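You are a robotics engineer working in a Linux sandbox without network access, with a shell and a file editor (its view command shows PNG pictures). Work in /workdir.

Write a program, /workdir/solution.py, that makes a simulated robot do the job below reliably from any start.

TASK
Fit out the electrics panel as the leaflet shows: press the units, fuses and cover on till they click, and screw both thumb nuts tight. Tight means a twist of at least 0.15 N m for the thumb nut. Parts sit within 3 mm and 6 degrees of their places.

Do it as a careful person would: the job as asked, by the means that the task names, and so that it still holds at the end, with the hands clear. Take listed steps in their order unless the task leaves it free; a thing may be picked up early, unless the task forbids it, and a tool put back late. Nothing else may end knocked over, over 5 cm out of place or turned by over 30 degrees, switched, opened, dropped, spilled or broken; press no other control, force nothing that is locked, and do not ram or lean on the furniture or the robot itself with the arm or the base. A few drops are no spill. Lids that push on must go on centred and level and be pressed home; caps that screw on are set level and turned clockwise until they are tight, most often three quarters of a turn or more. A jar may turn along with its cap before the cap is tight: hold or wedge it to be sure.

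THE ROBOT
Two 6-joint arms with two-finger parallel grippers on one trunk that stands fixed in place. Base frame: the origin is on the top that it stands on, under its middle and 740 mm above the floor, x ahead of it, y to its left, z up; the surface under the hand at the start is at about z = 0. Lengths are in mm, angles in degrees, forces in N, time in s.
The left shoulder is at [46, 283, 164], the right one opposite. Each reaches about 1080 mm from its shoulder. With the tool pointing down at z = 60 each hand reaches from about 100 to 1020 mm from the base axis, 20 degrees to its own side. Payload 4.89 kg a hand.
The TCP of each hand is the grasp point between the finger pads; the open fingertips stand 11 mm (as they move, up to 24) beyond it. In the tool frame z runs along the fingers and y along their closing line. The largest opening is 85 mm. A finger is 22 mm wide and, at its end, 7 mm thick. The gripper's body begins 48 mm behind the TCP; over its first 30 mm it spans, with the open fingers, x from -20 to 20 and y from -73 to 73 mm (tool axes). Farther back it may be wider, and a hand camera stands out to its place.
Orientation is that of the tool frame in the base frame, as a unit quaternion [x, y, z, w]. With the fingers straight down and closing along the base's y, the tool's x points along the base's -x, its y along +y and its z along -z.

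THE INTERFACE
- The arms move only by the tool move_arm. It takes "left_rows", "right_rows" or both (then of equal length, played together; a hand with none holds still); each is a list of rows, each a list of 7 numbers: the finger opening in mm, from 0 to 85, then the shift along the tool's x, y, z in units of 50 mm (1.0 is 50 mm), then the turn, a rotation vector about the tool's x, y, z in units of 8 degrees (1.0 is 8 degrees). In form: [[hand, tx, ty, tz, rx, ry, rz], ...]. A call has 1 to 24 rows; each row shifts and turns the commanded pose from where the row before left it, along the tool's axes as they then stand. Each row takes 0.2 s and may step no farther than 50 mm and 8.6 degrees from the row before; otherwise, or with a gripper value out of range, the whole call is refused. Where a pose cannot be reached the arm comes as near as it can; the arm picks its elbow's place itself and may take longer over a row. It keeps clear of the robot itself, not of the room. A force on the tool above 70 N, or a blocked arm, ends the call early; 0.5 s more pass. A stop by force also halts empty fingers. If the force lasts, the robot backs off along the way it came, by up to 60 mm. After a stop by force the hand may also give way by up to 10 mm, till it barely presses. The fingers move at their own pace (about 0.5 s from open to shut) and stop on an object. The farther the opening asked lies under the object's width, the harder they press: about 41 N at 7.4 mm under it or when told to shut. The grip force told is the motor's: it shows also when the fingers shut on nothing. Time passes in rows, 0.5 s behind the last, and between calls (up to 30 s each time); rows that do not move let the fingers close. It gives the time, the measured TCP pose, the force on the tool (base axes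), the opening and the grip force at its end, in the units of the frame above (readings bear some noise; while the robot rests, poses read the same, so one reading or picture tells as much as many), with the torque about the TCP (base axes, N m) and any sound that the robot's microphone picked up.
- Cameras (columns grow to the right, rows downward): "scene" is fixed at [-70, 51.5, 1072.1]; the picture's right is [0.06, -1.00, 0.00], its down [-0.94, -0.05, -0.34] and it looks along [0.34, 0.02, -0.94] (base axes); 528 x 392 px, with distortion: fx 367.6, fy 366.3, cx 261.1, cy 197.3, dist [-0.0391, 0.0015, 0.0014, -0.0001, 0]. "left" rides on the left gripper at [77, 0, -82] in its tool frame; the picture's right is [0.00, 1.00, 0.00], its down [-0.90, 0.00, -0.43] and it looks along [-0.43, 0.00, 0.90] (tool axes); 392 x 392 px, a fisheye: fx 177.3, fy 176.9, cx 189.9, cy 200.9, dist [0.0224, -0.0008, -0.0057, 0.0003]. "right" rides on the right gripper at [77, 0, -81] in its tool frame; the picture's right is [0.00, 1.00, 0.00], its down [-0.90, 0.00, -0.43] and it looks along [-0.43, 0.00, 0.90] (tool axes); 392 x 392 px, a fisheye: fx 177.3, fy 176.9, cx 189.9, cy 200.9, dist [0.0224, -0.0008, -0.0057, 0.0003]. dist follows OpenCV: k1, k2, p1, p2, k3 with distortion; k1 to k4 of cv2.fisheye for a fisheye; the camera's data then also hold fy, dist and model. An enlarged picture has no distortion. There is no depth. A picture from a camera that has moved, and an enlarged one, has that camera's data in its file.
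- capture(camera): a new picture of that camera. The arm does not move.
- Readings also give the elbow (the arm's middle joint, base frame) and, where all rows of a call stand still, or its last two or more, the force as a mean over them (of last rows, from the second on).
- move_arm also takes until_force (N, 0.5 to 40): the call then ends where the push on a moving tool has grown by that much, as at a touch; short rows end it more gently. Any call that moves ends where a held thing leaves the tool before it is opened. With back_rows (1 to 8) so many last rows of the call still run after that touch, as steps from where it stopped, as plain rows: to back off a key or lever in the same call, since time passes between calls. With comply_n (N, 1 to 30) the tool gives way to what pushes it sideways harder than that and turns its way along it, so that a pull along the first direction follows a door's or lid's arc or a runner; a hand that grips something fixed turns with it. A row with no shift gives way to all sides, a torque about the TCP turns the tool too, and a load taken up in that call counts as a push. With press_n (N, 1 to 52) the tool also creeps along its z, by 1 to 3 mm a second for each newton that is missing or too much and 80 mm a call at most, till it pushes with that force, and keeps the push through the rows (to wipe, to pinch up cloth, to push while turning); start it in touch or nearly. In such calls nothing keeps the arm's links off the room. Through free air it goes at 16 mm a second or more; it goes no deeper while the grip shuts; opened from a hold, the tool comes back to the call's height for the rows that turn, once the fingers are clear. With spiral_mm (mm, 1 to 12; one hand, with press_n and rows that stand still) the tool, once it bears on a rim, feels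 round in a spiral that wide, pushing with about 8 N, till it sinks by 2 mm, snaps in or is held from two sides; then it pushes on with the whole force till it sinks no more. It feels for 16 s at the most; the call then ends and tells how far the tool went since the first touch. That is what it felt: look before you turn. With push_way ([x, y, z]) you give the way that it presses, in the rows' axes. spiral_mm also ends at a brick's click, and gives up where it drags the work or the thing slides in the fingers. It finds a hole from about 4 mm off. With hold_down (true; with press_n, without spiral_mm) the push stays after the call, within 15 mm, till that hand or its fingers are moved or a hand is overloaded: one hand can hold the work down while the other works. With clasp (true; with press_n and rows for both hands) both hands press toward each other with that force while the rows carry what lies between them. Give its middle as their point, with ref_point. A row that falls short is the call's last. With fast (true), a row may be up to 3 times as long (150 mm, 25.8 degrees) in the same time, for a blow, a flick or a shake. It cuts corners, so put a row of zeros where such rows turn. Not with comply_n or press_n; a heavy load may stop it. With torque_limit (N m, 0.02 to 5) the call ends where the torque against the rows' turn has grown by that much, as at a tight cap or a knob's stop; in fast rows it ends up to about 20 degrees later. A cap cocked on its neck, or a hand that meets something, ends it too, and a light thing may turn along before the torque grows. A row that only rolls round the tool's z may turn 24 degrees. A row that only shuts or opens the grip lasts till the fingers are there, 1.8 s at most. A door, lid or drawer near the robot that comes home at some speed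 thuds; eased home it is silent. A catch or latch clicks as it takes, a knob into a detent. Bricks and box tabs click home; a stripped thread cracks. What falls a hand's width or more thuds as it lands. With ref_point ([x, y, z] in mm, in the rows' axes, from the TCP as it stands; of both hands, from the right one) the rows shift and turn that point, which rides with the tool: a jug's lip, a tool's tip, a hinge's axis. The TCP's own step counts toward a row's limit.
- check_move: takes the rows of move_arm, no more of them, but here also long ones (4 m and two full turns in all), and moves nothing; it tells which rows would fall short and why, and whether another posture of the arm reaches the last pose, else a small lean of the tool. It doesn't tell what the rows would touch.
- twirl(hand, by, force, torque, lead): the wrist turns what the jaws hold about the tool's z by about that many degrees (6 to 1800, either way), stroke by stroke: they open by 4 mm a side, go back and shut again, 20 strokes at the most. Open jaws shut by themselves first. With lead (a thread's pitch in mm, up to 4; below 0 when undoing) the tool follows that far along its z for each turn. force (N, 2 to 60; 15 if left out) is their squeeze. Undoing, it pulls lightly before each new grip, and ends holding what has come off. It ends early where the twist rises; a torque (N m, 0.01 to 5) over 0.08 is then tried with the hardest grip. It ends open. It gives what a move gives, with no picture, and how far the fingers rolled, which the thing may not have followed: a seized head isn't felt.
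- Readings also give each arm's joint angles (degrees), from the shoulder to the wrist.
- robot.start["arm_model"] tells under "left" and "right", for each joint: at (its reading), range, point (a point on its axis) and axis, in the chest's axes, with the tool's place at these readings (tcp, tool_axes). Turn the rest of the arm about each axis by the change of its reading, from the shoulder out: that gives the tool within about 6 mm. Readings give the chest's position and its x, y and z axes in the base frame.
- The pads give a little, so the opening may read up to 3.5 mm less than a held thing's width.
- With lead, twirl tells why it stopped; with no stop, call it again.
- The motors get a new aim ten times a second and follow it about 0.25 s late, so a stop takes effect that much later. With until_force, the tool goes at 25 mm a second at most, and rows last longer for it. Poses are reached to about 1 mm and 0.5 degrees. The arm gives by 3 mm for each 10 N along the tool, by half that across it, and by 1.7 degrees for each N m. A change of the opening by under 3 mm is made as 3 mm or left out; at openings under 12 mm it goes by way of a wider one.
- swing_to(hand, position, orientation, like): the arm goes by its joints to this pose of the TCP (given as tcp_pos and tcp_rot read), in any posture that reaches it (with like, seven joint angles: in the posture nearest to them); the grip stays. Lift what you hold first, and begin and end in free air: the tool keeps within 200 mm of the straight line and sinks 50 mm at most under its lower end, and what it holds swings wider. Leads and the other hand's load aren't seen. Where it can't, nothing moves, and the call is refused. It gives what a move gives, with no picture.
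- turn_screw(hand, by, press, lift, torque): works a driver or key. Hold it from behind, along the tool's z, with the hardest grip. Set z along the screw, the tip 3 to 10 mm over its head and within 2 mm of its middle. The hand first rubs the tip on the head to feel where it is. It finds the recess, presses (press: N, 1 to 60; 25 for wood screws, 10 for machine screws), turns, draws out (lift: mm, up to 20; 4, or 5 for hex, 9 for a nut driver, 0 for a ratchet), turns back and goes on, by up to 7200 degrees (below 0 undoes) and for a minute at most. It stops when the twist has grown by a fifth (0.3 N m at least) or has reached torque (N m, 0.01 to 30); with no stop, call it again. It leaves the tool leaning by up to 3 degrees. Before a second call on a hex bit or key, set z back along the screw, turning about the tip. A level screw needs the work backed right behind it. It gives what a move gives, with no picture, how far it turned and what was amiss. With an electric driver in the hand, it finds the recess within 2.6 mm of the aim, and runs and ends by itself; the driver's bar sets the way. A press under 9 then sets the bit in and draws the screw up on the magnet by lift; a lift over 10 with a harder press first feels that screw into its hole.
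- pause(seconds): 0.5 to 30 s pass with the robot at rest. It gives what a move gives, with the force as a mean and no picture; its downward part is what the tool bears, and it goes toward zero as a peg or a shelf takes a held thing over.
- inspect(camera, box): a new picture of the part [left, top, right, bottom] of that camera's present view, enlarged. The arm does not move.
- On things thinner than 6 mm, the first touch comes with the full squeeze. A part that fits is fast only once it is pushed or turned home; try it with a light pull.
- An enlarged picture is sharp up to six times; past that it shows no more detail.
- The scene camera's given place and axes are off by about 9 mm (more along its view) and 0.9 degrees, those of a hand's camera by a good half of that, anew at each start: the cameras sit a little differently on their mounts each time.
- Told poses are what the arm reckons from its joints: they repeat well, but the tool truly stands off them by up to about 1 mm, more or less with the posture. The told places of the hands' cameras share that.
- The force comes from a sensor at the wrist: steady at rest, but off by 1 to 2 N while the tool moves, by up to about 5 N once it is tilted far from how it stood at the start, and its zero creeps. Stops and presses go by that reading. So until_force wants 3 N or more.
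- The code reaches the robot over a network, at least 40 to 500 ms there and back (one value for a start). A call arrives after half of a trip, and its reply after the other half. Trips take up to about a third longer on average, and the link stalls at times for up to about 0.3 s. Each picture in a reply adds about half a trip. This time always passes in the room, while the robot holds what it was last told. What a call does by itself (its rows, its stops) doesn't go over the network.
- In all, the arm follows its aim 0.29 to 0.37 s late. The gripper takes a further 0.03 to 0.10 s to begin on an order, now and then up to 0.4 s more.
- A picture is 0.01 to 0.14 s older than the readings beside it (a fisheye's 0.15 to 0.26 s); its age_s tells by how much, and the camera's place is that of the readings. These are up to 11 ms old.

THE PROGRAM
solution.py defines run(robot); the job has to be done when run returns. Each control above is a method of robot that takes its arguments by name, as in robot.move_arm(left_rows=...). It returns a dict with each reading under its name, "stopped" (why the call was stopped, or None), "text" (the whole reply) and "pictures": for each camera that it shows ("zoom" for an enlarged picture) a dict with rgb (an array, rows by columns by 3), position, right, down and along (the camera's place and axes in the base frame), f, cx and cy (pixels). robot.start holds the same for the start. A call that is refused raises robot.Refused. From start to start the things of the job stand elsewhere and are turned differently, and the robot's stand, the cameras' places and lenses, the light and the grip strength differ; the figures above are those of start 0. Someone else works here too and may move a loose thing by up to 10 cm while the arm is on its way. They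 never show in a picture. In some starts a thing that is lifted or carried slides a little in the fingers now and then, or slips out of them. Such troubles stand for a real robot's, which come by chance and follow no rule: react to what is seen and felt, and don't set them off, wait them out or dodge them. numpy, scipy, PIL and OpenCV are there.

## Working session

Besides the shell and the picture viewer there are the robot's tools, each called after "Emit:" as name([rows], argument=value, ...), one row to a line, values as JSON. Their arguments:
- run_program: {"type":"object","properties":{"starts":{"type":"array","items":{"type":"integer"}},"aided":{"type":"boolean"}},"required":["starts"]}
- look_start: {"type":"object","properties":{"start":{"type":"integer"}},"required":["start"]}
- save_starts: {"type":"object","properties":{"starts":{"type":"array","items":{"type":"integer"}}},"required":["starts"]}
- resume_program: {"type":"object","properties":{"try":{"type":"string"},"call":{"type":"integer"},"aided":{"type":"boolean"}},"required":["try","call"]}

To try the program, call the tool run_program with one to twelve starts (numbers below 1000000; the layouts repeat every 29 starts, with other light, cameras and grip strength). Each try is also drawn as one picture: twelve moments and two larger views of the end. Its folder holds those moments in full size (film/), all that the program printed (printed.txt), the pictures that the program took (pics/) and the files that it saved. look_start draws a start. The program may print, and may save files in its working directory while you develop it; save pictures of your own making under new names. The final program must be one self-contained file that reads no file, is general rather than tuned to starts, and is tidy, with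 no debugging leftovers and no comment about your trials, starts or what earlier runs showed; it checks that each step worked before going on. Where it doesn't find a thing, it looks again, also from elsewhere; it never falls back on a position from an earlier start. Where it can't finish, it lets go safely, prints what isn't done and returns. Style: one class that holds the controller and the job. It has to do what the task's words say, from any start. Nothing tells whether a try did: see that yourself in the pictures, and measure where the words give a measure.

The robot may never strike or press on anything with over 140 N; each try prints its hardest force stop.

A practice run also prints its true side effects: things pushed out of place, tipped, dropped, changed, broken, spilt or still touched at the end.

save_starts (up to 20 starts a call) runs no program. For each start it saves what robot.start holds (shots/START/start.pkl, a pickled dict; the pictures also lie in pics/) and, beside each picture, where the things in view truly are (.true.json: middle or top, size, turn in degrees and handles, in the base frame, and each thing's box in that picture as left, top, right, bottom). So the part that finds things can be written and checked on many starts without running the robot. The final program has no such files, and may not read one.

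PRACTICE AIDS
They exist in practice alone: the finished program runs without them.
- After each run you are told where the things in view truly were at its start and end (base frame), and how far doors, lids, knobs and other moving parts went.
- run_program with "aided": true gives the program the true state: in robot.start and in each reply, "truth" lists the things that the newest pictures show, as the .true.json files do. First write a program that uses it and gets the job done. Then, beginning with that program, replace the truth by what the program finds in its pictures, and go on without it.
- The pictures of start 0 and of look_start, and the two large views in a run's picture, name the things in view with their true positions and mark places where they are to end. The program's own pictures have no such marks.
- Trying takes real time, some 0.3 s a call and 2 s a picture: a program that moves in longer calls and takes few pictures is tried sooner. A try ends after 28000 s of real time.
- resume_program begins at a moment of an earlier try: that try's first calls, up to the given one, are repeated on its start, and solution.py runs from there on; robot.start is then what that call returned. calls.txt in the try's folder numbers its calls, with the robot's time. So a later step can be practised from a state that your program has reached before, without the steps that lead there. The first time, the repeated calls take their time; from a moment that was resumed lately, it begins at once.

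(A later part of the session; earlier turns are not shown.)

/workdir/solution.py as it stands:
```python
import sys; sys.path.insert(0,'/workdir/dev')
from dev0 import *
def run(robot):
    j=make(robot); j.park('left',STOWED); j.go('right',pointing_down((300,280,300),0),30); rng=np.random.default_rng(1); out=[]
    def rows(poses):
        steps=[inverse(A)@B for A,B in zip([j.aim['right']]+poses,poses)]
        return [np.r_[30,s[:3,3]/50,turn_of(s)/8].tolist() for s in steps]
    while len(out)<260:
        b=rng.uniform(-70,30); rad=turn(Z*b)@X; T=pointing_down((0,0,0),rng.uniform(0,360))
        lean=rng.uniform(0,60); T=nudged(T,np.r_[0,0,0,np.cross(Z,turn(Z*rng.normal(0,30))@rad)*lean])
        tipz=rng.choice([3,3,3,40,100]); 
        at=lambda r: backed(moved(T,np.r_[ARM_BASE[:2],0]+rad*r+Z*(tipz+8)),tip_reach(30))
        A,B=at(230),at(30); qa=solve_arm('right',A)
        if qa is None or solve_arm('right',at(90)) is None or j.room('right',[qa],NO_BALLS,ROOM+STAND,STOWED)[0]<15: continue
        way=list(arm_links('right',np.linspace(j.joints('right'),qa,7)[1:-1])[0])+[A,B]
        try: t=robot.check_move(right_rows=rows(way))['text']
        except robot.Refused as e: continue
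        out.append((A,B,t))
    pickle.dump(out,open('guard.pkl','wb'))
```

View /workdir/dev/a.png

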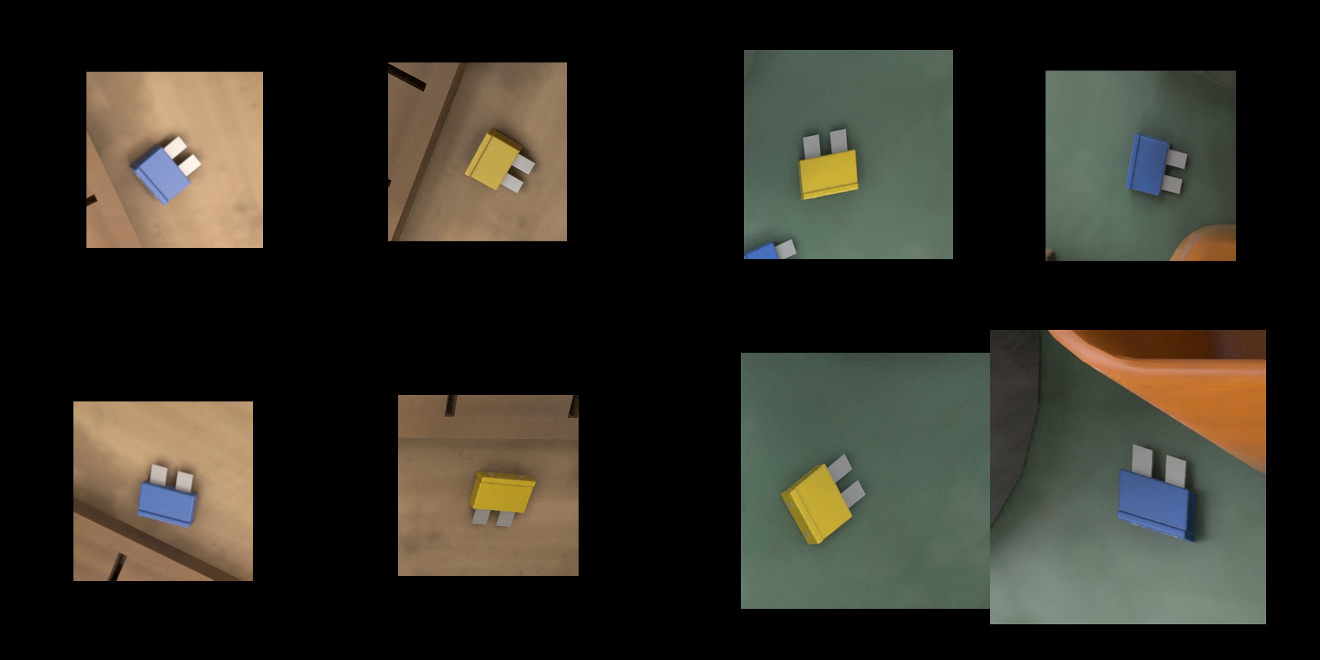

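```bash
cd /workdir; cp dev/stub.py solution.py; cat dev/stub.py; wc dev/src/*.py; ls runs | tail -8; cat dev/src/a_geom.py dev/src/c_arm.py
```

```text
import sys; sys.path.insert(0,'/workdir/dev')
from dev0 import *
def run(robot):
    try: make(robot).do_job()
    except SystemExit as e: print(e)
   264   1519  12078 dev/src/a_geom.py
   112    847   5971 dev/src/b_edge.py
   167   1514   9455 dev/src/c_arm.py
   120   1066   8277 dev/src/d_things.py
   151   1173   8341 dev/src/e_regions.py
    82    624   4448 dev/src/f_grasp.py
   224   1217  11618 dev/src/m_move.py
   262   1963  16160 dev/src/n_look.py
   418   3053  26475 dev/src/o_hold.py
   163   1012   8631 dev/src/p_fit.py
    73    259   2892 dev/src/q_job.py
  2036  14247 114346 total
022_start8
023_start2
024_start2
025_start11
025_start13
025_start5
025_start8
026_start14
import functools
import itertools
from types import SimpleNamespace as Record

import cv2
import numpy as np
from scipy.optimize import least_squares
from scipy.sparse.csgraph import dijkstra
from scipy.spatial.transform import Rotation

# ----------------------------------------------------------------------------
# Poses. Lengths are in mm, angles in degrees, poses are 4 x 4 matrices.
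# ----------------------------------------------------------------------------

X, Y, Z = np.eye(3)


def unit(v):
    v = np.asarray(v, float)
    return v / np.maximum(np.linalg.norm(v, axis=-1, keepdims=True), 1e-9)


def pose(position=(0, 0, 0), rotation=np.eye(3)):
    T = np.eye(4)
    T[:3, :3], T[:3, 3] = rotation, position
    return T


def turn(vector):
    """The rotation matrix of a rotation vector."""
    return Rotation.from_rotvec(np.radians(vector)).as_matrix()


def turn_of(R):
    """The rotation vector of a rotation matrix."""
    return np.degrees(Rotation.from_matrix(R[..., :3, :3]).as_rotvec())


def angle_between(a, b):
    return np.degrees(np.arccos(np.clip(np.sum(unit(a) * unit(b), -1), -1, 1)))


def frame(position, z, x):
    """The pose with this z axis whose x axis is nearest to the given one."""
    z = unit(z)
    y = unit(np.cross(z, x))
    return pose(position, np.column_stack([np.cross(y, z), y, z]))


def inverse(T):
    return pose(-T[:3, :3].T @ T[:3, 3], T[:3, :3].T)


def apply(T, points):
    return np.asarray(points, float) @ T[:3, :3].T + T[:3, 3]


def moved(T, shift):
    """T shifted along the axes that it is given in."""
    return pose(T[:3, 3] + shift, T[:3, :3])


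def nudged(T, step):
    """T shifted by step[:3] and turned about its own origin by step[3:]."""
    return pose(T[:3, 3] + step[:3], turn(step[3:]) @ T[:3, :3])


def difference(A, B):
    """The step that takes B to A."""
    return np.r_[A[:3, 3] - B[:3, 3], turn_of(A[:3, :3] @ B[:3, :3].T)]


def between(A, B, share):
    return nudged(A, difference(B, A) * share)


def backed(T, distance):
    """The tool's pose that far back along its fingers."""
    return moved(T, -distance * T[:3, 2])


def pointing_down(position, yaw=0.0):
    return pose(position, turn(Z * yaw) @ np.diag([-1.0, 1.0, -1.0]))


# ----------------------------------------------------------------------------
# Shapes. Everything is made of convex solids and of flat marks on them.
# ----------------------------------------------------------------------------


COLOURS = ("dark", "light", "blue", "red", "orange", "yellow", "green", "mat", "wood")
DIRECTIONS = np.array([[np.sqrt(1 - z * z) * np.cos(2.4 * i), np.sqrt(1 - z * z) * np.sin(2.4 * i), z]
                       for i, z in enumerate(np.linspace(-0.99, 0.99, 100))])


def outline(sides):
    if sides == 4:
        return np.array([[1.0, 1], [-1, 1], [-1, -1], [1, -1]])
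    angles = np.arange(sides) * 2 * np.pi / sides
    return np.column_stack([np.cos(angles), np.sin(angles)])


def solid(colour, rings, at=(0, 0), sides=4, rounding=0.0):
    """A convex solid through level rings (z, size along x, size along y), bottom to top."""
    low, high = rings[0][0] + rounding, rings[-1][0] - rounding
    corners = np.array([
        np.c_[at + outline(sides) * (np.array(size) / 2 - rounding), np.full(sides, np.clip(z, low, high))]
        for z, *size in rings])
    walls = unit(np.cross(np.roll(corners, -1, 1)[:-1] - corners[:-1], corners[1:] - corners[:-1]))
    normals = np.vstack([walls.reshape(-1, 3), -Z, Z])
    offsets = (corners.reshape(-1, 3) @ normals.T).max(0) + rounding
    return Record(colour=colour, corners=corners, walls=walls, rounding=rounding, normals=normals, offsets=offsets)


def box(colour, size, z, at=(0, 0), rounding=0.0):
    return solid(colour, [(z[0], *size), (z[1], *size)], at, 4, rounding)


def drum(colour, diameter, z, at=(0, 0), rounding=0.0, sides=20):
    return solid(colour, [(z[0], diameter, diameter), (z[1], diameter, diameter)], at, sides, rounding)


def mark(size, z, at=(0, 0), sides=4, facing=1, colour=None):
    """A label or the rim of a hole on a level face."""
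    return Record(corners=np.c_[at + outline(sides) * np.array(size) / 2, np.full(sides, z)],
                  normal=Z * facing, colour=colour)


def placed(solids, T):
    """The solids as they stand at T."""
    R = T[:3, :3]
    return [Record(colour=s.colour, corners=apply(T, s.corners), walls=s.walls @ R.T, rounding=s.rounding,
                   normals=s.normals @ R.T, offsets=s.offsets + s.normals @ R.T @ T[:3, 3]) for s in solids]


def gaps(points, solids):
    """How far each point is at least from the nearest solid; below 0 inside one."""
    if not solids:
        return np.full(points.shape[:-1], np.inf)
    firsts = np.cumsum([0] + [len(s.offsets) for s in solids[:-1]])
    heights = points @ np.vstack([s.normals for s in solids]).T - np.concatenate([s.offsets for s in solids])
    return np.maximum.reduceat(heights, firsts, axis=-1).min(-1)


def separation(solids, poses, others):
    """For each pose of the solids: how far they are at least from the others."""
    def beyond(faces, T, bodies):
        planes = np.float32(np.vstack([s.normals for s in faces]) @ T[:, :3].transpose(2, 1, 0))
        planes[3] -= np.concatenate([s.offsets for s in faces])[:, None]
        rise = np.array([np.tensordot(np.float32(s.corners.reshape(-1, 3)), planes[:3], 1).min(0) - s.rounding for s in bodies])
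        cuts = np.cumsum([len(s.offsets) for s in faces[:-1]], dtype=int)
        return np.array([some.max(1) for some in np.split(rise + planes[3], cuts, axis=1)])

    if not others or not len(poses):
        return np.full(len(poses), np.inf)
    return np.concatenate([np.maximum(beyond(others, T, solids), beyond(solids, np.linalg.inv(T), others).swapaxes(0, 1)).min((0, 1))
                           for T in np.array_split(poses, len(poses) // 100 + 1)])


def heights(points, solids):
    """How high the level tops of the solids are under the points; the table's is 0."""
    result = np.zeros(points.shape[:-1])
    for s in solids:
        top = s.corners[..., 2].max() + s.rounding
        if top > 0 and s.normals[:, 2].max() > 0.99:
            upright = np.abs(s.normals[:, 2]) < 0.5
            over = (points[..., :2] @ s.normals[upright, :2].T < s.offsets[upright] - 0.7).all(-1)
            result = np.maximum(result, over * top)
    return result


def hidden(points, eye, solids, margin=-0.3):
    """Which points the solids, grown by the margin, hide from the eye."""
    result = np.zeros(len(points), bool)
    rays = eye - points
    for s in solids:
        rate = rays @ s.normals.T
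        rate = np.where(np.abs(rate) < 1e-9, 1e-9, rate)
        cross = (s.offsets + margin - 0.35 * s.rounding - points @ s.normals.T) / rate
        enter = np.where(rate < 0, cross, 0).max(1)
        result |= np.maximum(enter, 0) < np.where(rate > 0, cross, 1).min(1).clip(None, 1)
    return result


def edges_of(solids, marks, step):
    """Points along all edges, with the way of the edge and the normals of the faces that meet there."""
    lines = []
    for s in solids:
        rings, sides = s.corners.shape[:2]
        faces = np.concatenate([np.tile(s.normals[-2], (1, sides, 1)), s.walls, np.tile(s.normals[-1], (1, sides, 1))])
        for r, k in itertools.product(range(rings), range(sides)):
            start = s.corners[r, k]
            lines.append((start, s.corners[r, (k + 1) % sides], faces[r, k], faces[r + 1, k], s.rounding))
            if r + 1 < rings:
                lines.append((start, s.corners[r + 1, k], s.walls[r, k - 1], s.walls[r, k], s.rounding))
    for m in marks:
        lines += [(a, b, m.normal, m.normal, 0.0) for a, b in zip(m.corners, np.roll(m.corners, -1, 0))]
    rows = []
    for a, b, n1, n2, rounding in lines:
        count = max(1, int(np.linalg.norm(b - a) / step + 0.37))
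        rows += [(a + (b - a) * (i + 0.5) / count, (b - a) / count, n1, n2, rounding) for i in range(count)]
    points, pieces, n1, n2, rounding = (np.array(column) for column in zip(*rows))
    bend = np.sum(n1 * n2, 1)
    return Record(points=points, ways=unit(pieces), lengths=np.linalg.norm(pieces, axis=1), n1=n1, n2=n2, rounding=rounding,
                  flat=bend > 0.9999, smooth=(bend > 0.9) & (bend <= 0.9999))


def edge_trust(edges, rays):
    """How much each edge counts when seen along the rays (0 if it does not show), and whether it is an outline."""
    d1, d2 = np.sum(edges.n1 * rays, -1), np.sum(edges.n2 * rays, -1)
    rim = (d1 > 0) != (d2 > 0)
    crease = (~edges.smooth & (np.minimum(d1, d2) > 0.15)) * 0.5 / (1 + edges.rounding) ** 2
    return np.where(edges.flat, d1 > 0.25, np.maximum(rim, crease)), rim


def sketch_of(solids, marks, step):
    """Edge points with the length that each stands for, seen from each of the DIRECTIONS."""
    e = edges_of(solids, marks, step)
    points = e.points + e.rounding[:, None] * unit(e.n1 + e.n2)
    lengths = np.array([edge_trust(e, way)[0] * ~hidden(points, 1000 * way, solids) * np.linalg.norm(np.cross(e.ways, way), axis=1)
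                        for way in DIRECTIONS]) * e.lengths
    used = lengths.any(0)
    return Record(points=np.float32(points[used]), ways=np.float32(e.ways[used]), lengths=np.float32(lengths[:, used]),
                  usual=lengths.sum(1).mean())


def skin_of(solids, marks, step):
    """Patches all over the outside, with their areas and colours and the directions that each can be seen from."""
    rows = []
    for s in solids:
        ends = [np.broadcast_to(ring.mean(0), ring.shape) for ring in s.corners[[0, -1]]]
        rings, sides = np.array([ends[0], *s.corners, ends[1]]), s.corners.shape[1]
        faces = [np.tile(s.normals[-2], (sides, 1)), *s.walls, np.tile(s.normals[-1], (sides, 1))]
        for r, k in itertools.product(range(len(faces)), range(sides)):
            a, b, c, d = rings[r, k - 1], rings[r, k], rings[r + 1, k - 1], rings[r + 1, k]
            up = int(np.linalg.norm(c + d - a - b) / 2 / step) + 1
            for share in (np.arange(up) + 0.5) / up:
                left, right = a + (c - a) * share, b + (d - b) * share
                across = int(np.linalg.norm(right - left) / step) + 1
                area = np.linalg.norm(np.cross(right - left, c + d - a - b)) / (2 * up * across)
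                rows += [(left + (right - left) * (i + 0.5) / across + s.rounding * faces[r][k - 1], faces[r][k - 1],
                          area * (1 + s.rounding / 10), COLOURS.index(s.colour)) for i in range(across)]
    points, normals, areas, colours = (np.array(column) for column in zip(*rows))
    for m in marks:
        inside = np.all(np.abs(points - m.corners.mean(0)) < np.ptp(m.corners, axis=0) / 2 + 0.1 * Z, axis=1)
        colours[inside] = COLOURS.index(m.colour)
    outside = gaps(points + 0.2 * normals, solids) > 0.1
    points, normals, areas, colours = points[outside], normals[outside], areas[outside], colours[outside]
    seen = [~hidden(points + 0.2 * normals, 1000 * way, solids, 0.0) for way in DIRECTIONS]
    return Record(points=points.astype(np.float32), facing=(normals * areas[:, None]).astype(np.float32),
                  colours=colours, seen=np.array(seen, np.float32))


def shape(solids, marks=(), step=2.5, patch=None, centred=False):
    """Solids and marks with their edges and, given a patch size, their skin. A centred one is lowered by half its height."""
    if centred:
        lowering = pose(-Z * max(s.corners[..., 2].max() + s.rounding for s in solids) / 2)
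        solids = placed(solids, lowering)
        marks = [Record(**{**vars(m), "corners": apply(lowering, m.corners)}) for m in marks]
    edges = edges_of(solids, marks, step)
    hull = np.vstack([s.corners.reshape(-1, 3) + s.rounding * way for s in solids for way in (*np.eye(3), *-np.eye(3))])
    return Record(solids=list(solids), edges=edges, skin=patch and skin_of(solids, marks, patch),
                  sketch=patch and sketch_of(solids, marks, patch),
                  hull=np.unique(hull.round(2), axis=0), size=np.ptp(hull, axis=0))


# ----------------------------------------------------------------------------
# The robot's build. The right arm is the mirror image of the left one.
# ----------------------------------------------------------------------------

HANDS = ("left", "right")
OTHER = {"left": "right", "right": "left"}
SIDE = {"left": 1.0, "right": -1.0}
ARM_BASE = np.array([60.0, 420.0, 163.9])
UPPER_ARM, FOREARM, WRIST_ASIDE, WRIST_AHEAD, HAND_LENGTH = 425.0, 392.0, 134.0, 100.0, 242.0
JOINT_RANGE = np.array([[-166, 166], [-90, 108], [14, 160], [-62, 269], [12, 166], [-171, 171]], float)
JOINT_SWING = np.array([12.0, 12.0, 8.0, 5.0, 4.0, 3.0])  # mm that a degree of each joint moves the hand
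FIXED_BALLS, TRUNK_BALLS, WRIST_BALLS = 7, 16, 32  # where base and shoulder end, the upper arm ends, the wrist begins
LEAST_REACH = 120.0  # with the wrist nearer to the base's axis the arm may flip over
TRAVEL_HEIGHT = 135.0  # clears any loose thing, wherever it may have been moved
NO_BALLS = np.zeros((0, 4))
RESTING = np.array([-32.0, -15.0, 105.0, 90.0, 90.0, 0.0])
STOWED = np.array([122.0, -15.0, 50.0, 35.0, 90.0, 60.0])
ROOM = [box("mat", (3000, 3000), (-50, 0)), box("light", (3000, 100), (0, 2000), (0, 800)),
        box("light", (100, 3000), (0, 2000), (830, 0))]
UNSEEN = [box("dark", (800, 1400), (0, 160), (600, 0)), box("dark", (500, 1000), (0, 275), (750, 0))]
STAND = ([drum("dark", 112, (0, 60), sides=12), drum("dark", 90, (60, 85), sides=12),
          box("dark", (224, 56), (82, 105), (-38, 0)), box("dark", (170, 140), (780, 950), (-120, 0))]
         + placed([drum("dark", 40, (0, 760), sides=8)], frame((8, 0, 100), (-0.28, 0, 1), X))
         + [solid("dark", rings, ARM_BASE[:2] * [1, s], 16) for s in (1, -1)
            for rings in ([(0, 154, 154), (20, 154, 154), (60, 124, 124)], [(0, 124, 124), (235, 124, 124)])])
GUARDED = [solid("dark", [(z, 2 * r, 2 * r) for z, r in rings], ARM_BASE[:2] * [1, s], 32) for s in (1, -1)
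           for rings in ([(0, 86), (25, 96), (55, 102), (85, 98), (120, 86)], [(0, 84), (235, 84)])]  # barred to the hands


def arm_links(hand, joints):
    """For rows of joint angles: the tool's poses, and the arm's links as (start, end, radius, number of balls)."""
    q1, q2, q3, q4, q5, q6 = np.radians(np.atleast_2d(joints)).T[..., None]
    s = SIDE[hand]
    base = ARM_BASE * [1, s, 1] + 0 * q1
    out, aside = np.cos(q1) * X - s * np.sin(q1) * Y, -np.sin(q1) * X - s * np.cos(q1) * Y
    elbow = base + UPPER_ARM * (np.sin(q2) * out + np.cos(q2) * Z)
    wrist1 = elbow + FOREARM * (np.sin(q2 + q3) * out + np.cos(q2 + q3) * Z)
    pitch = q2 + q3 - q4
    ahead, up = np.cos(pitch) * out - np.sin(pitch) * Z, np.sin(pitch) * out + np.cos(pitch) * Z
    wrist2 = wrist1 + WRIST_ASIDE * aside
    wrist3 = wrist2 + WRIST_AHEAD * ahead
    z = np.cos(q5) * aside - np.sin(q5) * up
    x = s * np.sin(q6) * np.cross(z, ahead) - np.cos(q6) * ahead
    tools = np.tile(np.eye(4), (len(z), 1, 1))
    tools[:, :3] = np.stack([x, np.cross(z, x), z, wrist3 + HAND_LENGTH * z], -1)
    links = [(base - 150 * Z, base + 15 * Z, 68, 4), (base + 70 * aside, base + 150 * aside, 66, 3),
             (base + 138 * aside, elbow + 138 * aside, 52, 9), (elbow, elbow + 150 * aside, 66, 4),
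             (elbow, wrist1, 47, 9), (wrist1 - 15 * aside, wrist1 + 70 * aside, 46, 3),
             (wrist2 - 20 * ahead, wrist2 + 50 * ahead, 46, 3), (wrist3 - 20 * z, wrist3 + 100 * z, 46, 4)]
    return tools, links


def wrist_reach(joints):
    _, q2, q3, q4, _, _ = np.radians(joints).T
    return UPPER_ARM * np.sin(q2) + FOREARM * np.sin(q2 + q3) + WRIST_AHEAD * np.cos(q2 + q3 - q4)


def solve_arm(hand, T):
    """The joint angles that put the tool at T, elbow up; None if there are none within their ranges."""
    mirror = np.array([1, SIDE[hand], 1])
    x, z = T[:3, 0] * mirror, T[:3, 2] * mirror
    wrist3 = T[:3, 3] * mirror - HAND_LENGTH * z - ARM_BASE
    radius = np.hypot(*wrist3[:2])
    if radius < np.hypot(WRIST_ASIDE, LEAST_REACH):
        return None
    bearing = np.arctan2(wrist3[1], wrist3[0]) + np.arcsin(WRIST_ASIDE / radius)
    out, aside = np.array([np.cos(bearing), np.sin(bearing), 0]), np.array([np.sin(bearing), -np.cos(bearing), 0])
    q5 = np.arccos(np.clip(z @ aside, -0.9999, 0.9999))
    up = (np.cos(q5) * aside - z) / np.sin(q5)
    pitch = np.arctan2(up @ out, up[2])
    ahead = np.cos(pitch) * out - np.sin(pitch) * Z
    wrist1 = wrist3 - WRIST_AHEAD * ahead
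    u, v = wrist1 @ out, wrist1[2]
    bend = (u * u + v * v - UPPER_ARM ** 2 - FOREARM ** 2) / (2 * UPPER_ARM * FOREARM)
    if abs(bend) > 1:
        return None
    q3 = np.arccos(bend)
    q2 = np.arctan2(u, v) - np.arctan2(FOREARM * np.sin(q3), UPPER_ARM + FOREARM * bend)
    q6 = np.arctan2(x @ np.cross(z, ahead), -x @ ahead)
    middle = JOINT_RANGE.mean(1)
    q = (np.degrees([-bearing, q2, q3, q2 + q3 - pitch, q5, q6]) - middle + 180) % 360 - 180 + middle
    return q if np.all((q >= JOINT_RANGE[:, 0]) & (q <= JOINT_RANGE[:, 1])) else None


def tip_reach(opening):
    """How far the fingertips stand beyond the TCP; they move on an arc."""
    return np.sqrt(57.15 ** 2 - (opening / 2 - 4.93) ** 2) - 32.75


def beam(start, end, width, thickness, pieces):
    """A link of the gripper between two points (y, z) of the tool frame, in pieces for closer tests."""
    a, b = np.r_[0, start], np.r_[0, end]
    cuts = np.linspace(-thickness / 2, np.linalg.norm(b - a) + thickness / 2, pieces + 1)
    return placed([box("dark", (width, thickness), z) for z in zip(cuts, cuts[1:])], frame(a, b - a, X))


@functools.cache
def gripper(opening):
    """The solids of a hand in its tool frame: two pads, their carriers, the links, and four for body and camera."""
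    inner, tip = opening / 2, tip_reach(opening)
    pivot = np.array([inner + 7.5, tip - 44.5])
    swing = np.radians(46) * (1 - opening / 85)
    knuckle = np.array([30.6 + 32 * np.cos(swing - 0.13), -84 + 32 * np.sin(swing - 0.13)])
    solids = [box("light", (22, 7.4), (tip - 37.5, tip), (0, s * (inner + 3.7))) for s in (1, -1)]
    solids += [box("dark", (16, 8), (tip - 40, tip - 7), (0, s * (inner + 10.5))) for s in (1, -1)]
    for s in (1, -1):
        heel = (pivot + [18, -6.5]) * [s, 1]
        solids += (beam(pivot * [s, 1], heel, 28, 12, 1) + beam((13.2 * s, -78), pivot * [s, 1], 39, 12, 2)
                   + beam(heel, knuckle * [s, 1], 28, 13, 3))
    return solids + [solid("dark", [(-100, 75, 85), (-63, 36, 62)]), drum("dark", 84, (-200, -100), sides=12),
                     box("dark", (18, 35), (-128, -82), (-45, 0)), box("dark", (66, 30), (-122, -80), (68, 0))]


@functools.cache
def fingers(opening, width):
    """The solids of a hand whose pads fill the room that they sweep in shutting to the width."""
    span, tip = (opening - width) / 2 + 7.4, tip_reach(width)
    return [box("light", (22, span), (tip - 37.5, tip), (0, s * (width + span) / 2)) for s in (1, -1)] + gripper(opening)[2:]


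def pad_shape(opening):
    """The two pads as they look: a light plate under dark rubber, rounded at the tip."""
    inner, tip = opening / 2 + 0.1, tip_reach(opening)
    return shape([solid(colour, [(tip - back, width, b - a) for back, width in ((37.5, 22), (4.7, 22), (1.4, 19.2), (0, 12.6))],
                        (0, s * (inner + (a + b) / 2)))
                  for s in (1, -1) for colour, a, b in (("dark", 0, 1.45), ("light", 1.45, 6.6))], step=1)


def hand_balls(opening):
    """Balls (x, y, z, radius) that wrap a hand."""
    inner, tip = opening / 2, tip_reach(opening)
    fingers = [(0, s * y, z, r) for s in (1, -1)
               for y, z, r in [(inner + 6, tip - 10, 16), (inner + 15, tip - 40, 24), (inner / 2 + 30, -70, 28)]]
    return np.array(fingers + [(0, 0, -100, 48), (-45, 0, -98, 34), (82, 0, -98, 30), (50, 0, -115, 25)])


def arm_balls(hand, joints, extra):
    """For rows of joint angles: the middles and the radii of balls that wrap the arm and the extra ones on its tool."""
    tools, links = arm_links(hand, joints)
    middles = [np.linspace(start, end, count, axis=1) for start, end, _, count in links]
    middles.append(extra[:, :3] @ tools[:, :3, :3].transpose(0, 2, 1) + tools[:, None, :3, 3])
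    return np.concatenate(middles, 1), np.concatenate([np.full(count, r) for *_, r, count in links] + [extra[:, 3]])


def shaded(points, eye, middles, radii):
    """Which points the balls hide from the eye."""
    rays = points - eye
    shares = np.clip(rays @ (middles - eye).T / np.sum(rays ** 2, 1)[:, None], 0, 1)
    return (np.linalg.norm(eye + shares[..., None] * rays[:, None] - middles, axis=2) < radii).any(1)


def camera_pose(picture):
    return frame(picture["position"], picture["along"], picture["right"])


def fisheye_window(lens, ray, radius):
    """The part of a fisheye's picture that shows a ball at the end of the ray, kept to what can be enlarged."""
    angle, half = np.arctan2(np.hypot(*ray[:2]), ray[2]), max(0.09, np.arctan(radius / np.linalg.norm(ray)))
    middle = unit(ray[:2]) * angle * (1 + sum(k * angle ** (2 * i + 2) for i, k in enumerate(lens["dist"])))
    for _ in range(60):
        corner = np.abs(middle) + half
        if corner.max() > 1.03 or np.tan(min(np.hypot(*corner), 1.5)) * unit(corner).max() > 2.05:
            middle = middle * 0.97
    corners = (middle + [[-half], [half]]) * lens["f"] + [lens["cx"], lens["cy"]]
    return corners.clip(0, len(lens["rgb"])).round().astype(int).ravel().tolist()
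```

```bash
cd /workdir; cat dev/src/d_things.py dev/src/f_grasp.py
```

```text
# ----------------------------------------------------------------------------
# The things of the job. The panel's frame lies on the table under its middle,
# x toward the leaflet. A part's frame has z up and x across as it is fitted.
# ----------------------------------------------------------------------------

BOARD_TOP, PANEL_TOP, SOCKET_TOP, BLOCK_TOP, TRAY_TOP, STUD_TOP = 12.0, 32.0, 44.0, 46.0, 54.0, 140.0
SOCKETS = {"ignition unit": ((58, -85), (14.2, 30.2)), "regulator": ((4, -85), (16.2, 20.2)),
           "flasher": ((-52, -105), (11.2, 16.2)), "relay": ((-52, -40), (20.2, 20.2))}
SLOTS = {"red": (-48, 108), "blue": (-48, 84), "yellow": (-48, 60), "green": (-48, 36)}
BLOCK, TRAY = (-48, 72), (50, 55)
HOLDERS = {"ignition unit": (75, -225), "regulator": (75, -320), "flasher": (-20, -320), "relay": (-20, -225)}
BAR_REST, HOLDER_TOP = (-15, 262), 22.0
STUDS = [(50, 126), (50, -16)]
PLUG_LENGTH, BLADE_LENGTH = 9.0, 7.0
RUN_DOWN = 1560.0  # takes a nut from the thread's start to just over the bar; one that bears alone would tip the bar up
TIGHT = 0.25  # N m

PANEL = shape(
    [box("light", np.add(hole, 10.2), (PANEL_TOP, SOCKET_TOP), at) for at, hole in SOCKETS.values()]
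    + [box("light", (28, 98.2), (37.5, BLOCK_TOP), BLOCK), box("light", (38, 108), (PANEL_TOP, 37.5), BLOCK),
       box("dark", (54.2, 121.2), (PANEL_TOP, TRAY_TOP), TRAY)]
    + [drum("light", 6.2, (PANEL_TOP + 12, STUD_TOP), at, sides=16) for at in STUDS],
    [mark(hole, SOCKET_TOP, at, colour="dark") for at, hole in SOCKETS.values()]
    + [mark((47.8, 114.8), TRAY_TOP, TRAY, colour="dark")]
    + [mark((14.8, 2.2), BLOCK_TOP, at, colour="dark") for at in SLOTS.values()]
    + [mark((11.5, 17.5), PANEL_TOP, (-76, at[1]), colour=colour) for colour, at in SLOTS.items()]
    + [mark((9.6, 9.6), 33.7, (x, y), 12, colour="light") for x in (80, -80) for y in (130, -130)], patch=4)
BOARD = ([box("red", (190, 290), (BOARD_TOP, PANEL_TOP - 1)), box("dark", (182, 282), (BOARD_TOP, PANEL_TOP)), box("wood", (310, 740), (0, BOARD_TOP), (-20, 0)),
          box("wood", (32, 160), (BOARD_TOP, 20), (-140, 262))]
         + [box(colour, (13, 19), (BOARD_TOP, PANEL_TOP + 0.1), (-76, at[1])) for colour, at in SLOTS.items()]
         + [box("wood", (40, 8), (BOARD_TOP, HOLDER_TOP), np.add(BAR_REST, (0, y))) for y in (40, -40)]
         + [box("wood", np.add(SOCKETS[name][1], 14), (BOARD_TOP, HOLDER_TOP), at) for name, at in HOLDERS.items()])
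PLATE = shape([box("dark", (178, 278), (PANEL_TOP - 1, PANEL_TOP))], patch=14)
LEAFLET = [solid("light", [(0, 384, 420), (263, 2, 420)], (191, 0))]
LEAFLET_FOOT = shape(placed([box("light", (14, 420), (-3, 0), (7, 0))], pose(Z * 2, turn(Y * -54))), patch=12)
BASKET = shape([solid("orange", [(0, 280, 210), (85, 300, 230)]), box("blue", (190, 150), (0, 120))], patch=16)


def plug(name):
    size = np.subtract(SOCKETS[name][1], 0.2)
    return solid("dark", [(0, *(size - 2)), (2, *size), (PLUG_LENGTH + 0.5, *size)])


def fuse(colour):
    return ([box(colour, (19, 4.7), (BLADE_LENGTH, 17.5)), box(colour, (18.8, 6), (17, 19.3))]
            + [box("light", (5.4, 0.6), (0, BLADE_LENGTH + 0.5), (x, 0)) for x in (4.6, -4.6)])


SHAPES = {
    "ignition unit": shape([box("blue", (24.2, 62.1), (9, 51), rounding=3.2), plug("ignition unit")],
                           [mark((17, 55), 51, colour="dark")], 2.5, 5, True),
    "regulator": shape([box("light", (26, 46), (9, 33)), plug("regulator")]
                       + [box("light", (26, 2.2), (32.5, 43), (0, 6.25 * (i - 3.5))) for i in range(8)], (), 2.5, 5.3, True),
    "flasher": shape([solid("orange", [(14, 30, 30), (40, 30, 30), (43, 25.8, 25.8)], sides=20),
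                      drum("dark", 29.9, (9, 14)), plug("flasher")], (), 2.3, 5, True),
    "relay": shape([box("dark", (28, 28), (9, 37), rounding=2), plug("relay")], (), 2, 3.5, True),
    **{colour + " fuse": shape(fuse(colour), [mark((1.6, 1.6), 19.3, (x, 0), colour="light") for x in (5.5, -5.5)], 1.2, 2.2, True) for colour in SLOTS},
    "cover": shape([box("dark", (35, 105), (0, 25.7))], [mark((28.6, 98.6), 0, facing=-1, colour="dark")], 3.5, 6, True),
    "battery": shape([box("light", (46, 113), (0, 72.9)), box("blue", (46, 113), (72, 85), rounding=1),
                      box("red", (10, 13), (84, 91), (-16.5, 47)), box("dark", (10, 13), (84, 91), (-16.5, -47))],
                     (), 4, 9, True),
    "clamp bar": shape([box("light", (18.2, 164), (0, 8))],
                       [mark((6.5, 6.5), z, (0, y), 12, way, "dark") for y in (71, -71) for z, way in ((8, 1), (0, -1))], 4, 5, True),
    "thumb nut": shape([drum("dark", 23, (4, 14), sides=16), drum("dark", 13.5, (0, 4.5), sides=16)],
                       [mark((6.6, 6.6), z, sides=12, facing=way, colour="dark") for z, way in ((14, 1), (0, -1))], 1.7, 3.5, True),
}


def new_parts():
    """The parts in the leaflet's order. Each has the spot of the panel that its underside goes to, the heights at
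    which it enters and sits, in how many turned positions it fits, and the pairs of faces that it can be held by."""
    def part(name, spot, mouth, height, turns, *holds):
        model = SHAPES[name]
        middles = np.linspace(-1, 1, int(model.size.max() / np.sort(model.size)[1] + 0.8) + 2)[1:-1]
        long = np.eye(3)[model.size.argmax()] * model.size.max() / 2
        balls = middles[:, None] * long * 1.3
        radius = np.linalg.norm(model.hull[:, None] - balls, axis=2).min(1).max()
        homes = {**{key: (*at, HOLDER_TOP - PLUG_LENGTH) for key, at in HOLDERS.items()}, "clamp bar": (*BAR_REST, HOLDER_TOP)}
        home = pose(homes[name] + Z * model.size[2] / 2) if name in homes else None
        return Record(name=name, shape=model, home=home, radius=np.linalg.norm(model.hull, axis=1).max(), holds=holds,
                      balls=np.c_[balls, np.full(len(balls), radius)], pose=None, hand=None, in_hand=None, fitted=False, tight=False,
                      examined=False, last_at=None, misses=[], picks=0, passes=0, snags=0, clicks=name not in ("battery", "clamp bar", "thumb nut"),
                      seat=pose((*spot, height + model.size[2] / 2)), depth=mouth - height,
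                      turns=[pose(rotation=turn(Z * a)) for a in range(0, 360, 360 // turns)])

    def hold(bearing, width, breadth, low, high):
        return Record(axis=turn(Z * bearing) @ X, width=width, least=width, breadth=breadth, low=low, high=high, deepest=np.inf)

    plugged, spots = (SOCKET_TOP, SOCKET_TOP - PLUG_LENGTH), {name: spot for name, (spot, _) in SOCKETS.items()}
    return [part("ignition unit", spots["ignition unit"], *plugged, 2, hold(0, 24, 56, 12, 49), hold(90, 62, 18, 12, 49)),
            part("regulator", spots["regulator"], *plugged, 2, hold(0, 26, 46, 9, 43), hold(90, 46, 26, 9, 43)),
            part("flasher", spots["flasher"], *plugged, 2, hold(0, 30, 0, 9, 40)),
            part("relay", spots["relay"], *plugged, 4, hold(0, 28, 24, 11, 35), hold(90, 28, 24, 11, 35)),
            *[part(colour + " fuse", spot, BLOCK_TOP, BLOCK_TOP - BLADE_LENGTH, 2, hold(90, 6, 19, 7, 19.3), hold(0, 19, 4.7, 7, 19.3))
              for colour, spot in SLOTS.items()],
            part("cover", BLOCK, BLOCK_TOP, 37.5, 2, hold(0, 35, 105, 0, 25.5)),
            part("battery", TRAY, TRAY_TOP, PANEL_TOP, 1, hold(0, 46, 113, 0, 85)),
            part("clamp bar", TRAY, STUD_TOP, PANEL_TOP + 85, 2, hold(0, 18, 164, 0, 8)),
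            *[part("thumb nut", spot, STUD_TOP, PANEL_TOP + 93, 12, hold(0, 23, 0, 4, 14)) for spot in STUDS]]


def misses_at(part, point):
    """How often the part was looked for in vain at the point."""
    return sum(np.linalg.norm(point - miss) < part.radius + 5 for miss in part.misses)


def distinct(part, poses):
    """Leaves out the poses that are much like an earlier one."""
    kept, turns = [], np.array(part.turns)
    for T in poses:
        if all(np.linalg.norm(turn_of(inverse(other) @ T @ turns), axis=1).min() > 14 for other in kept):
            kept.append(T)
    return kept


PANEL_SPOTS = [(0, -80, 40), (-10, 72, 40)]
STATIONS = [("left", (450, 100)), ("left", (450, 330)), ("left", (320, 260)), ("right", (450, -170)),
            ("right", (450, -400)), ("right", (320, -330)), ("right", (200, -100)), ("right", (210, 170))]


# ----------------------------------------------------------------------------
# Ways to hold a part. A grasp is the tool's pose in the part's frame.
# ----------------------------------------------------------------------------

HALF_TURN = pose(rotation=turn(Z * 180))
RELEASE = 6.0  # how much wider than a part the fingers open to let go of it


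def is_rough(hold):
    """Whether the hold leaves it open how the part turns, and so how narrow it is, between the pads."""
    return hold.least < hold.width


def face_of(part, hold):
    """A grid over the face that a pad may press on, in the plane through the part's middle."""
    up = hold.low + (np.arange(16) + 0.5) / 16 * (hold.high - hold.low) - part.shape.size[2] / 2
    across = ((np.arange(21) + 0.5) / 21 - 0.5) * (hold.breadth or 8)
    return up[:, None, None] * Z + across[:, None] * np.cross(Z, hold.axis)


def firmness(part, hold, tools):
    """How well these grasps hold: more for a large patch under the pads, less for one beside the part's middle."""
    inside = np.einsum("nij,abj->nabi", np.linalg.inv(tools)[:, :3], np.insert(face_of(part, hold), 3, 1, axis=2))
    aside = inside[..., 0]
    under = (np.abs(aside) < 11) & (inside[..., 2] < tip_reach(hold.width))
    if not hold.breadth:
        under &= under.all(2, keepdims=True)
    area = under.mean((1, 2)) * (hold.high - hold.low) * (hold.breadth or 8)
    lever = np.sum(aside * under, (1, 2)) / (under.sum((1, 2)) + 1e-9) + np.einsum("ni,ni->n", tools[:, :3, 0], tools[:, :3, 3])
    return np.where(area > 14, 0.5 * np.log(area.clip(1, 400) / 400) - np.abs(lever) / 25, -np.inf)


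def grasps_of(part, hold, way, centred=False):
    """Grasps by a pair of faces with the fingers along the way, at all depths and places that hold."""
    R = frame((0, 0, 0), way, np.cross(hold.axis, way))[:3, :3]
    aside, _, along = (face_of(part, hold).reshape(-1, 3) @ R).T
    bites = [bite for bite in np.geomspace(3.5, 28, 14) if bite < np.ptp(along) + 6]
    places = [0] if centred else aside.mean() + np.linspace(-1, 1, 15) * min(np.ptp(aside) / 2 + 8, 35)
    tools = np.array([pose(R @ (s, 0, along.min() + bite - tip_reach(hold.width)), R) for bite in bites for s in places])
    worth = firmness(part, hold, tools) - 0.5 * np.maximum(5 - np.repeat(bites, len(places)), 0)
    return Record(hold=hold, tools=tools[worth > -np.inf], worth=worth[worth > -np.inf])


def can_fit_by(part, hold, grasps, slack=0.0):
    """Which grasps come from above, near the part's middle, and no deeper than its place allows."""
    nut, tips = part.name == "thumb nut", grasps[:, :3, 3] + grasps[:, :3, 2] * tip_reach(hold.width)
    lean, off = angle_between(grasps[:, :3, 2], -Z), np.linalg.norm((tips - 5 * grasps[:, :3, 2])[:, :2], axis=1)
    bite = part.shape.size[2] / 2 - tips[:, 2] + 8 * np.sin(np.radians(lean))
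    return (lean < (6 if nut else 20)) & (off < (1.5 if nut else 8) + slack / 2) & (bite < hold.deepest + slack)


def holds_of(part, axis, count):
    """The part's pairs of faces; of a round one, that many from this axis on."""
    if part.holds[0].breadth:
        return part.holds
    return [Record(**{**vars(part.holds[0]), "axis": turn(Z * 180 * i / count) @ axis}) for i in range(count)]


def top_grasps(part, axis):
    """The grasps from above by which a part can be fitted."""
    groups = [grasps_of(part, hold, -Z, centred=True) for hold in holds_of(part, axis, 2)]
    return [Record(hold=g.hold, tools=g.tools[fine], worth=g.worth[fine])
            for g in groups for fine in [can_fit_by(part, g.hold, g.tools)] if fine.any()]


def room_beside(hold, tools, other):
    """The gaps between fingers that hold a part at each of the tools and those that come for it by the other grasps."""
    mine, theirs = gripper(hold.width)[:4], fingers(other.hold.width + 10, other.hold.width)[:4]
    poses = np.linalg.inv(tools)[:, None] @ other.tools
    crossing = angle_between(poses[..., :3, 2], Z) < 55
    return np.where(crossing, -np.inf, separation(theirs, poses.reshape(-1, 4, 4), mine).reshape(crossing.shape))


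def handover_worth(gap):
    return np.where(gap > 0.6, 0.35 * np.log(gap.clip(0.1, 4) / 4), -np.inf)


def onward_worth(part, hold, tools):
    """How well the other hand could take the part from above out of each of these grasps."""
    return np.max([(other.worth + handover_worth(room_beside(hold, tools, other))).max(1) for other in top_grasps(part, hold.axis)], 0)
```

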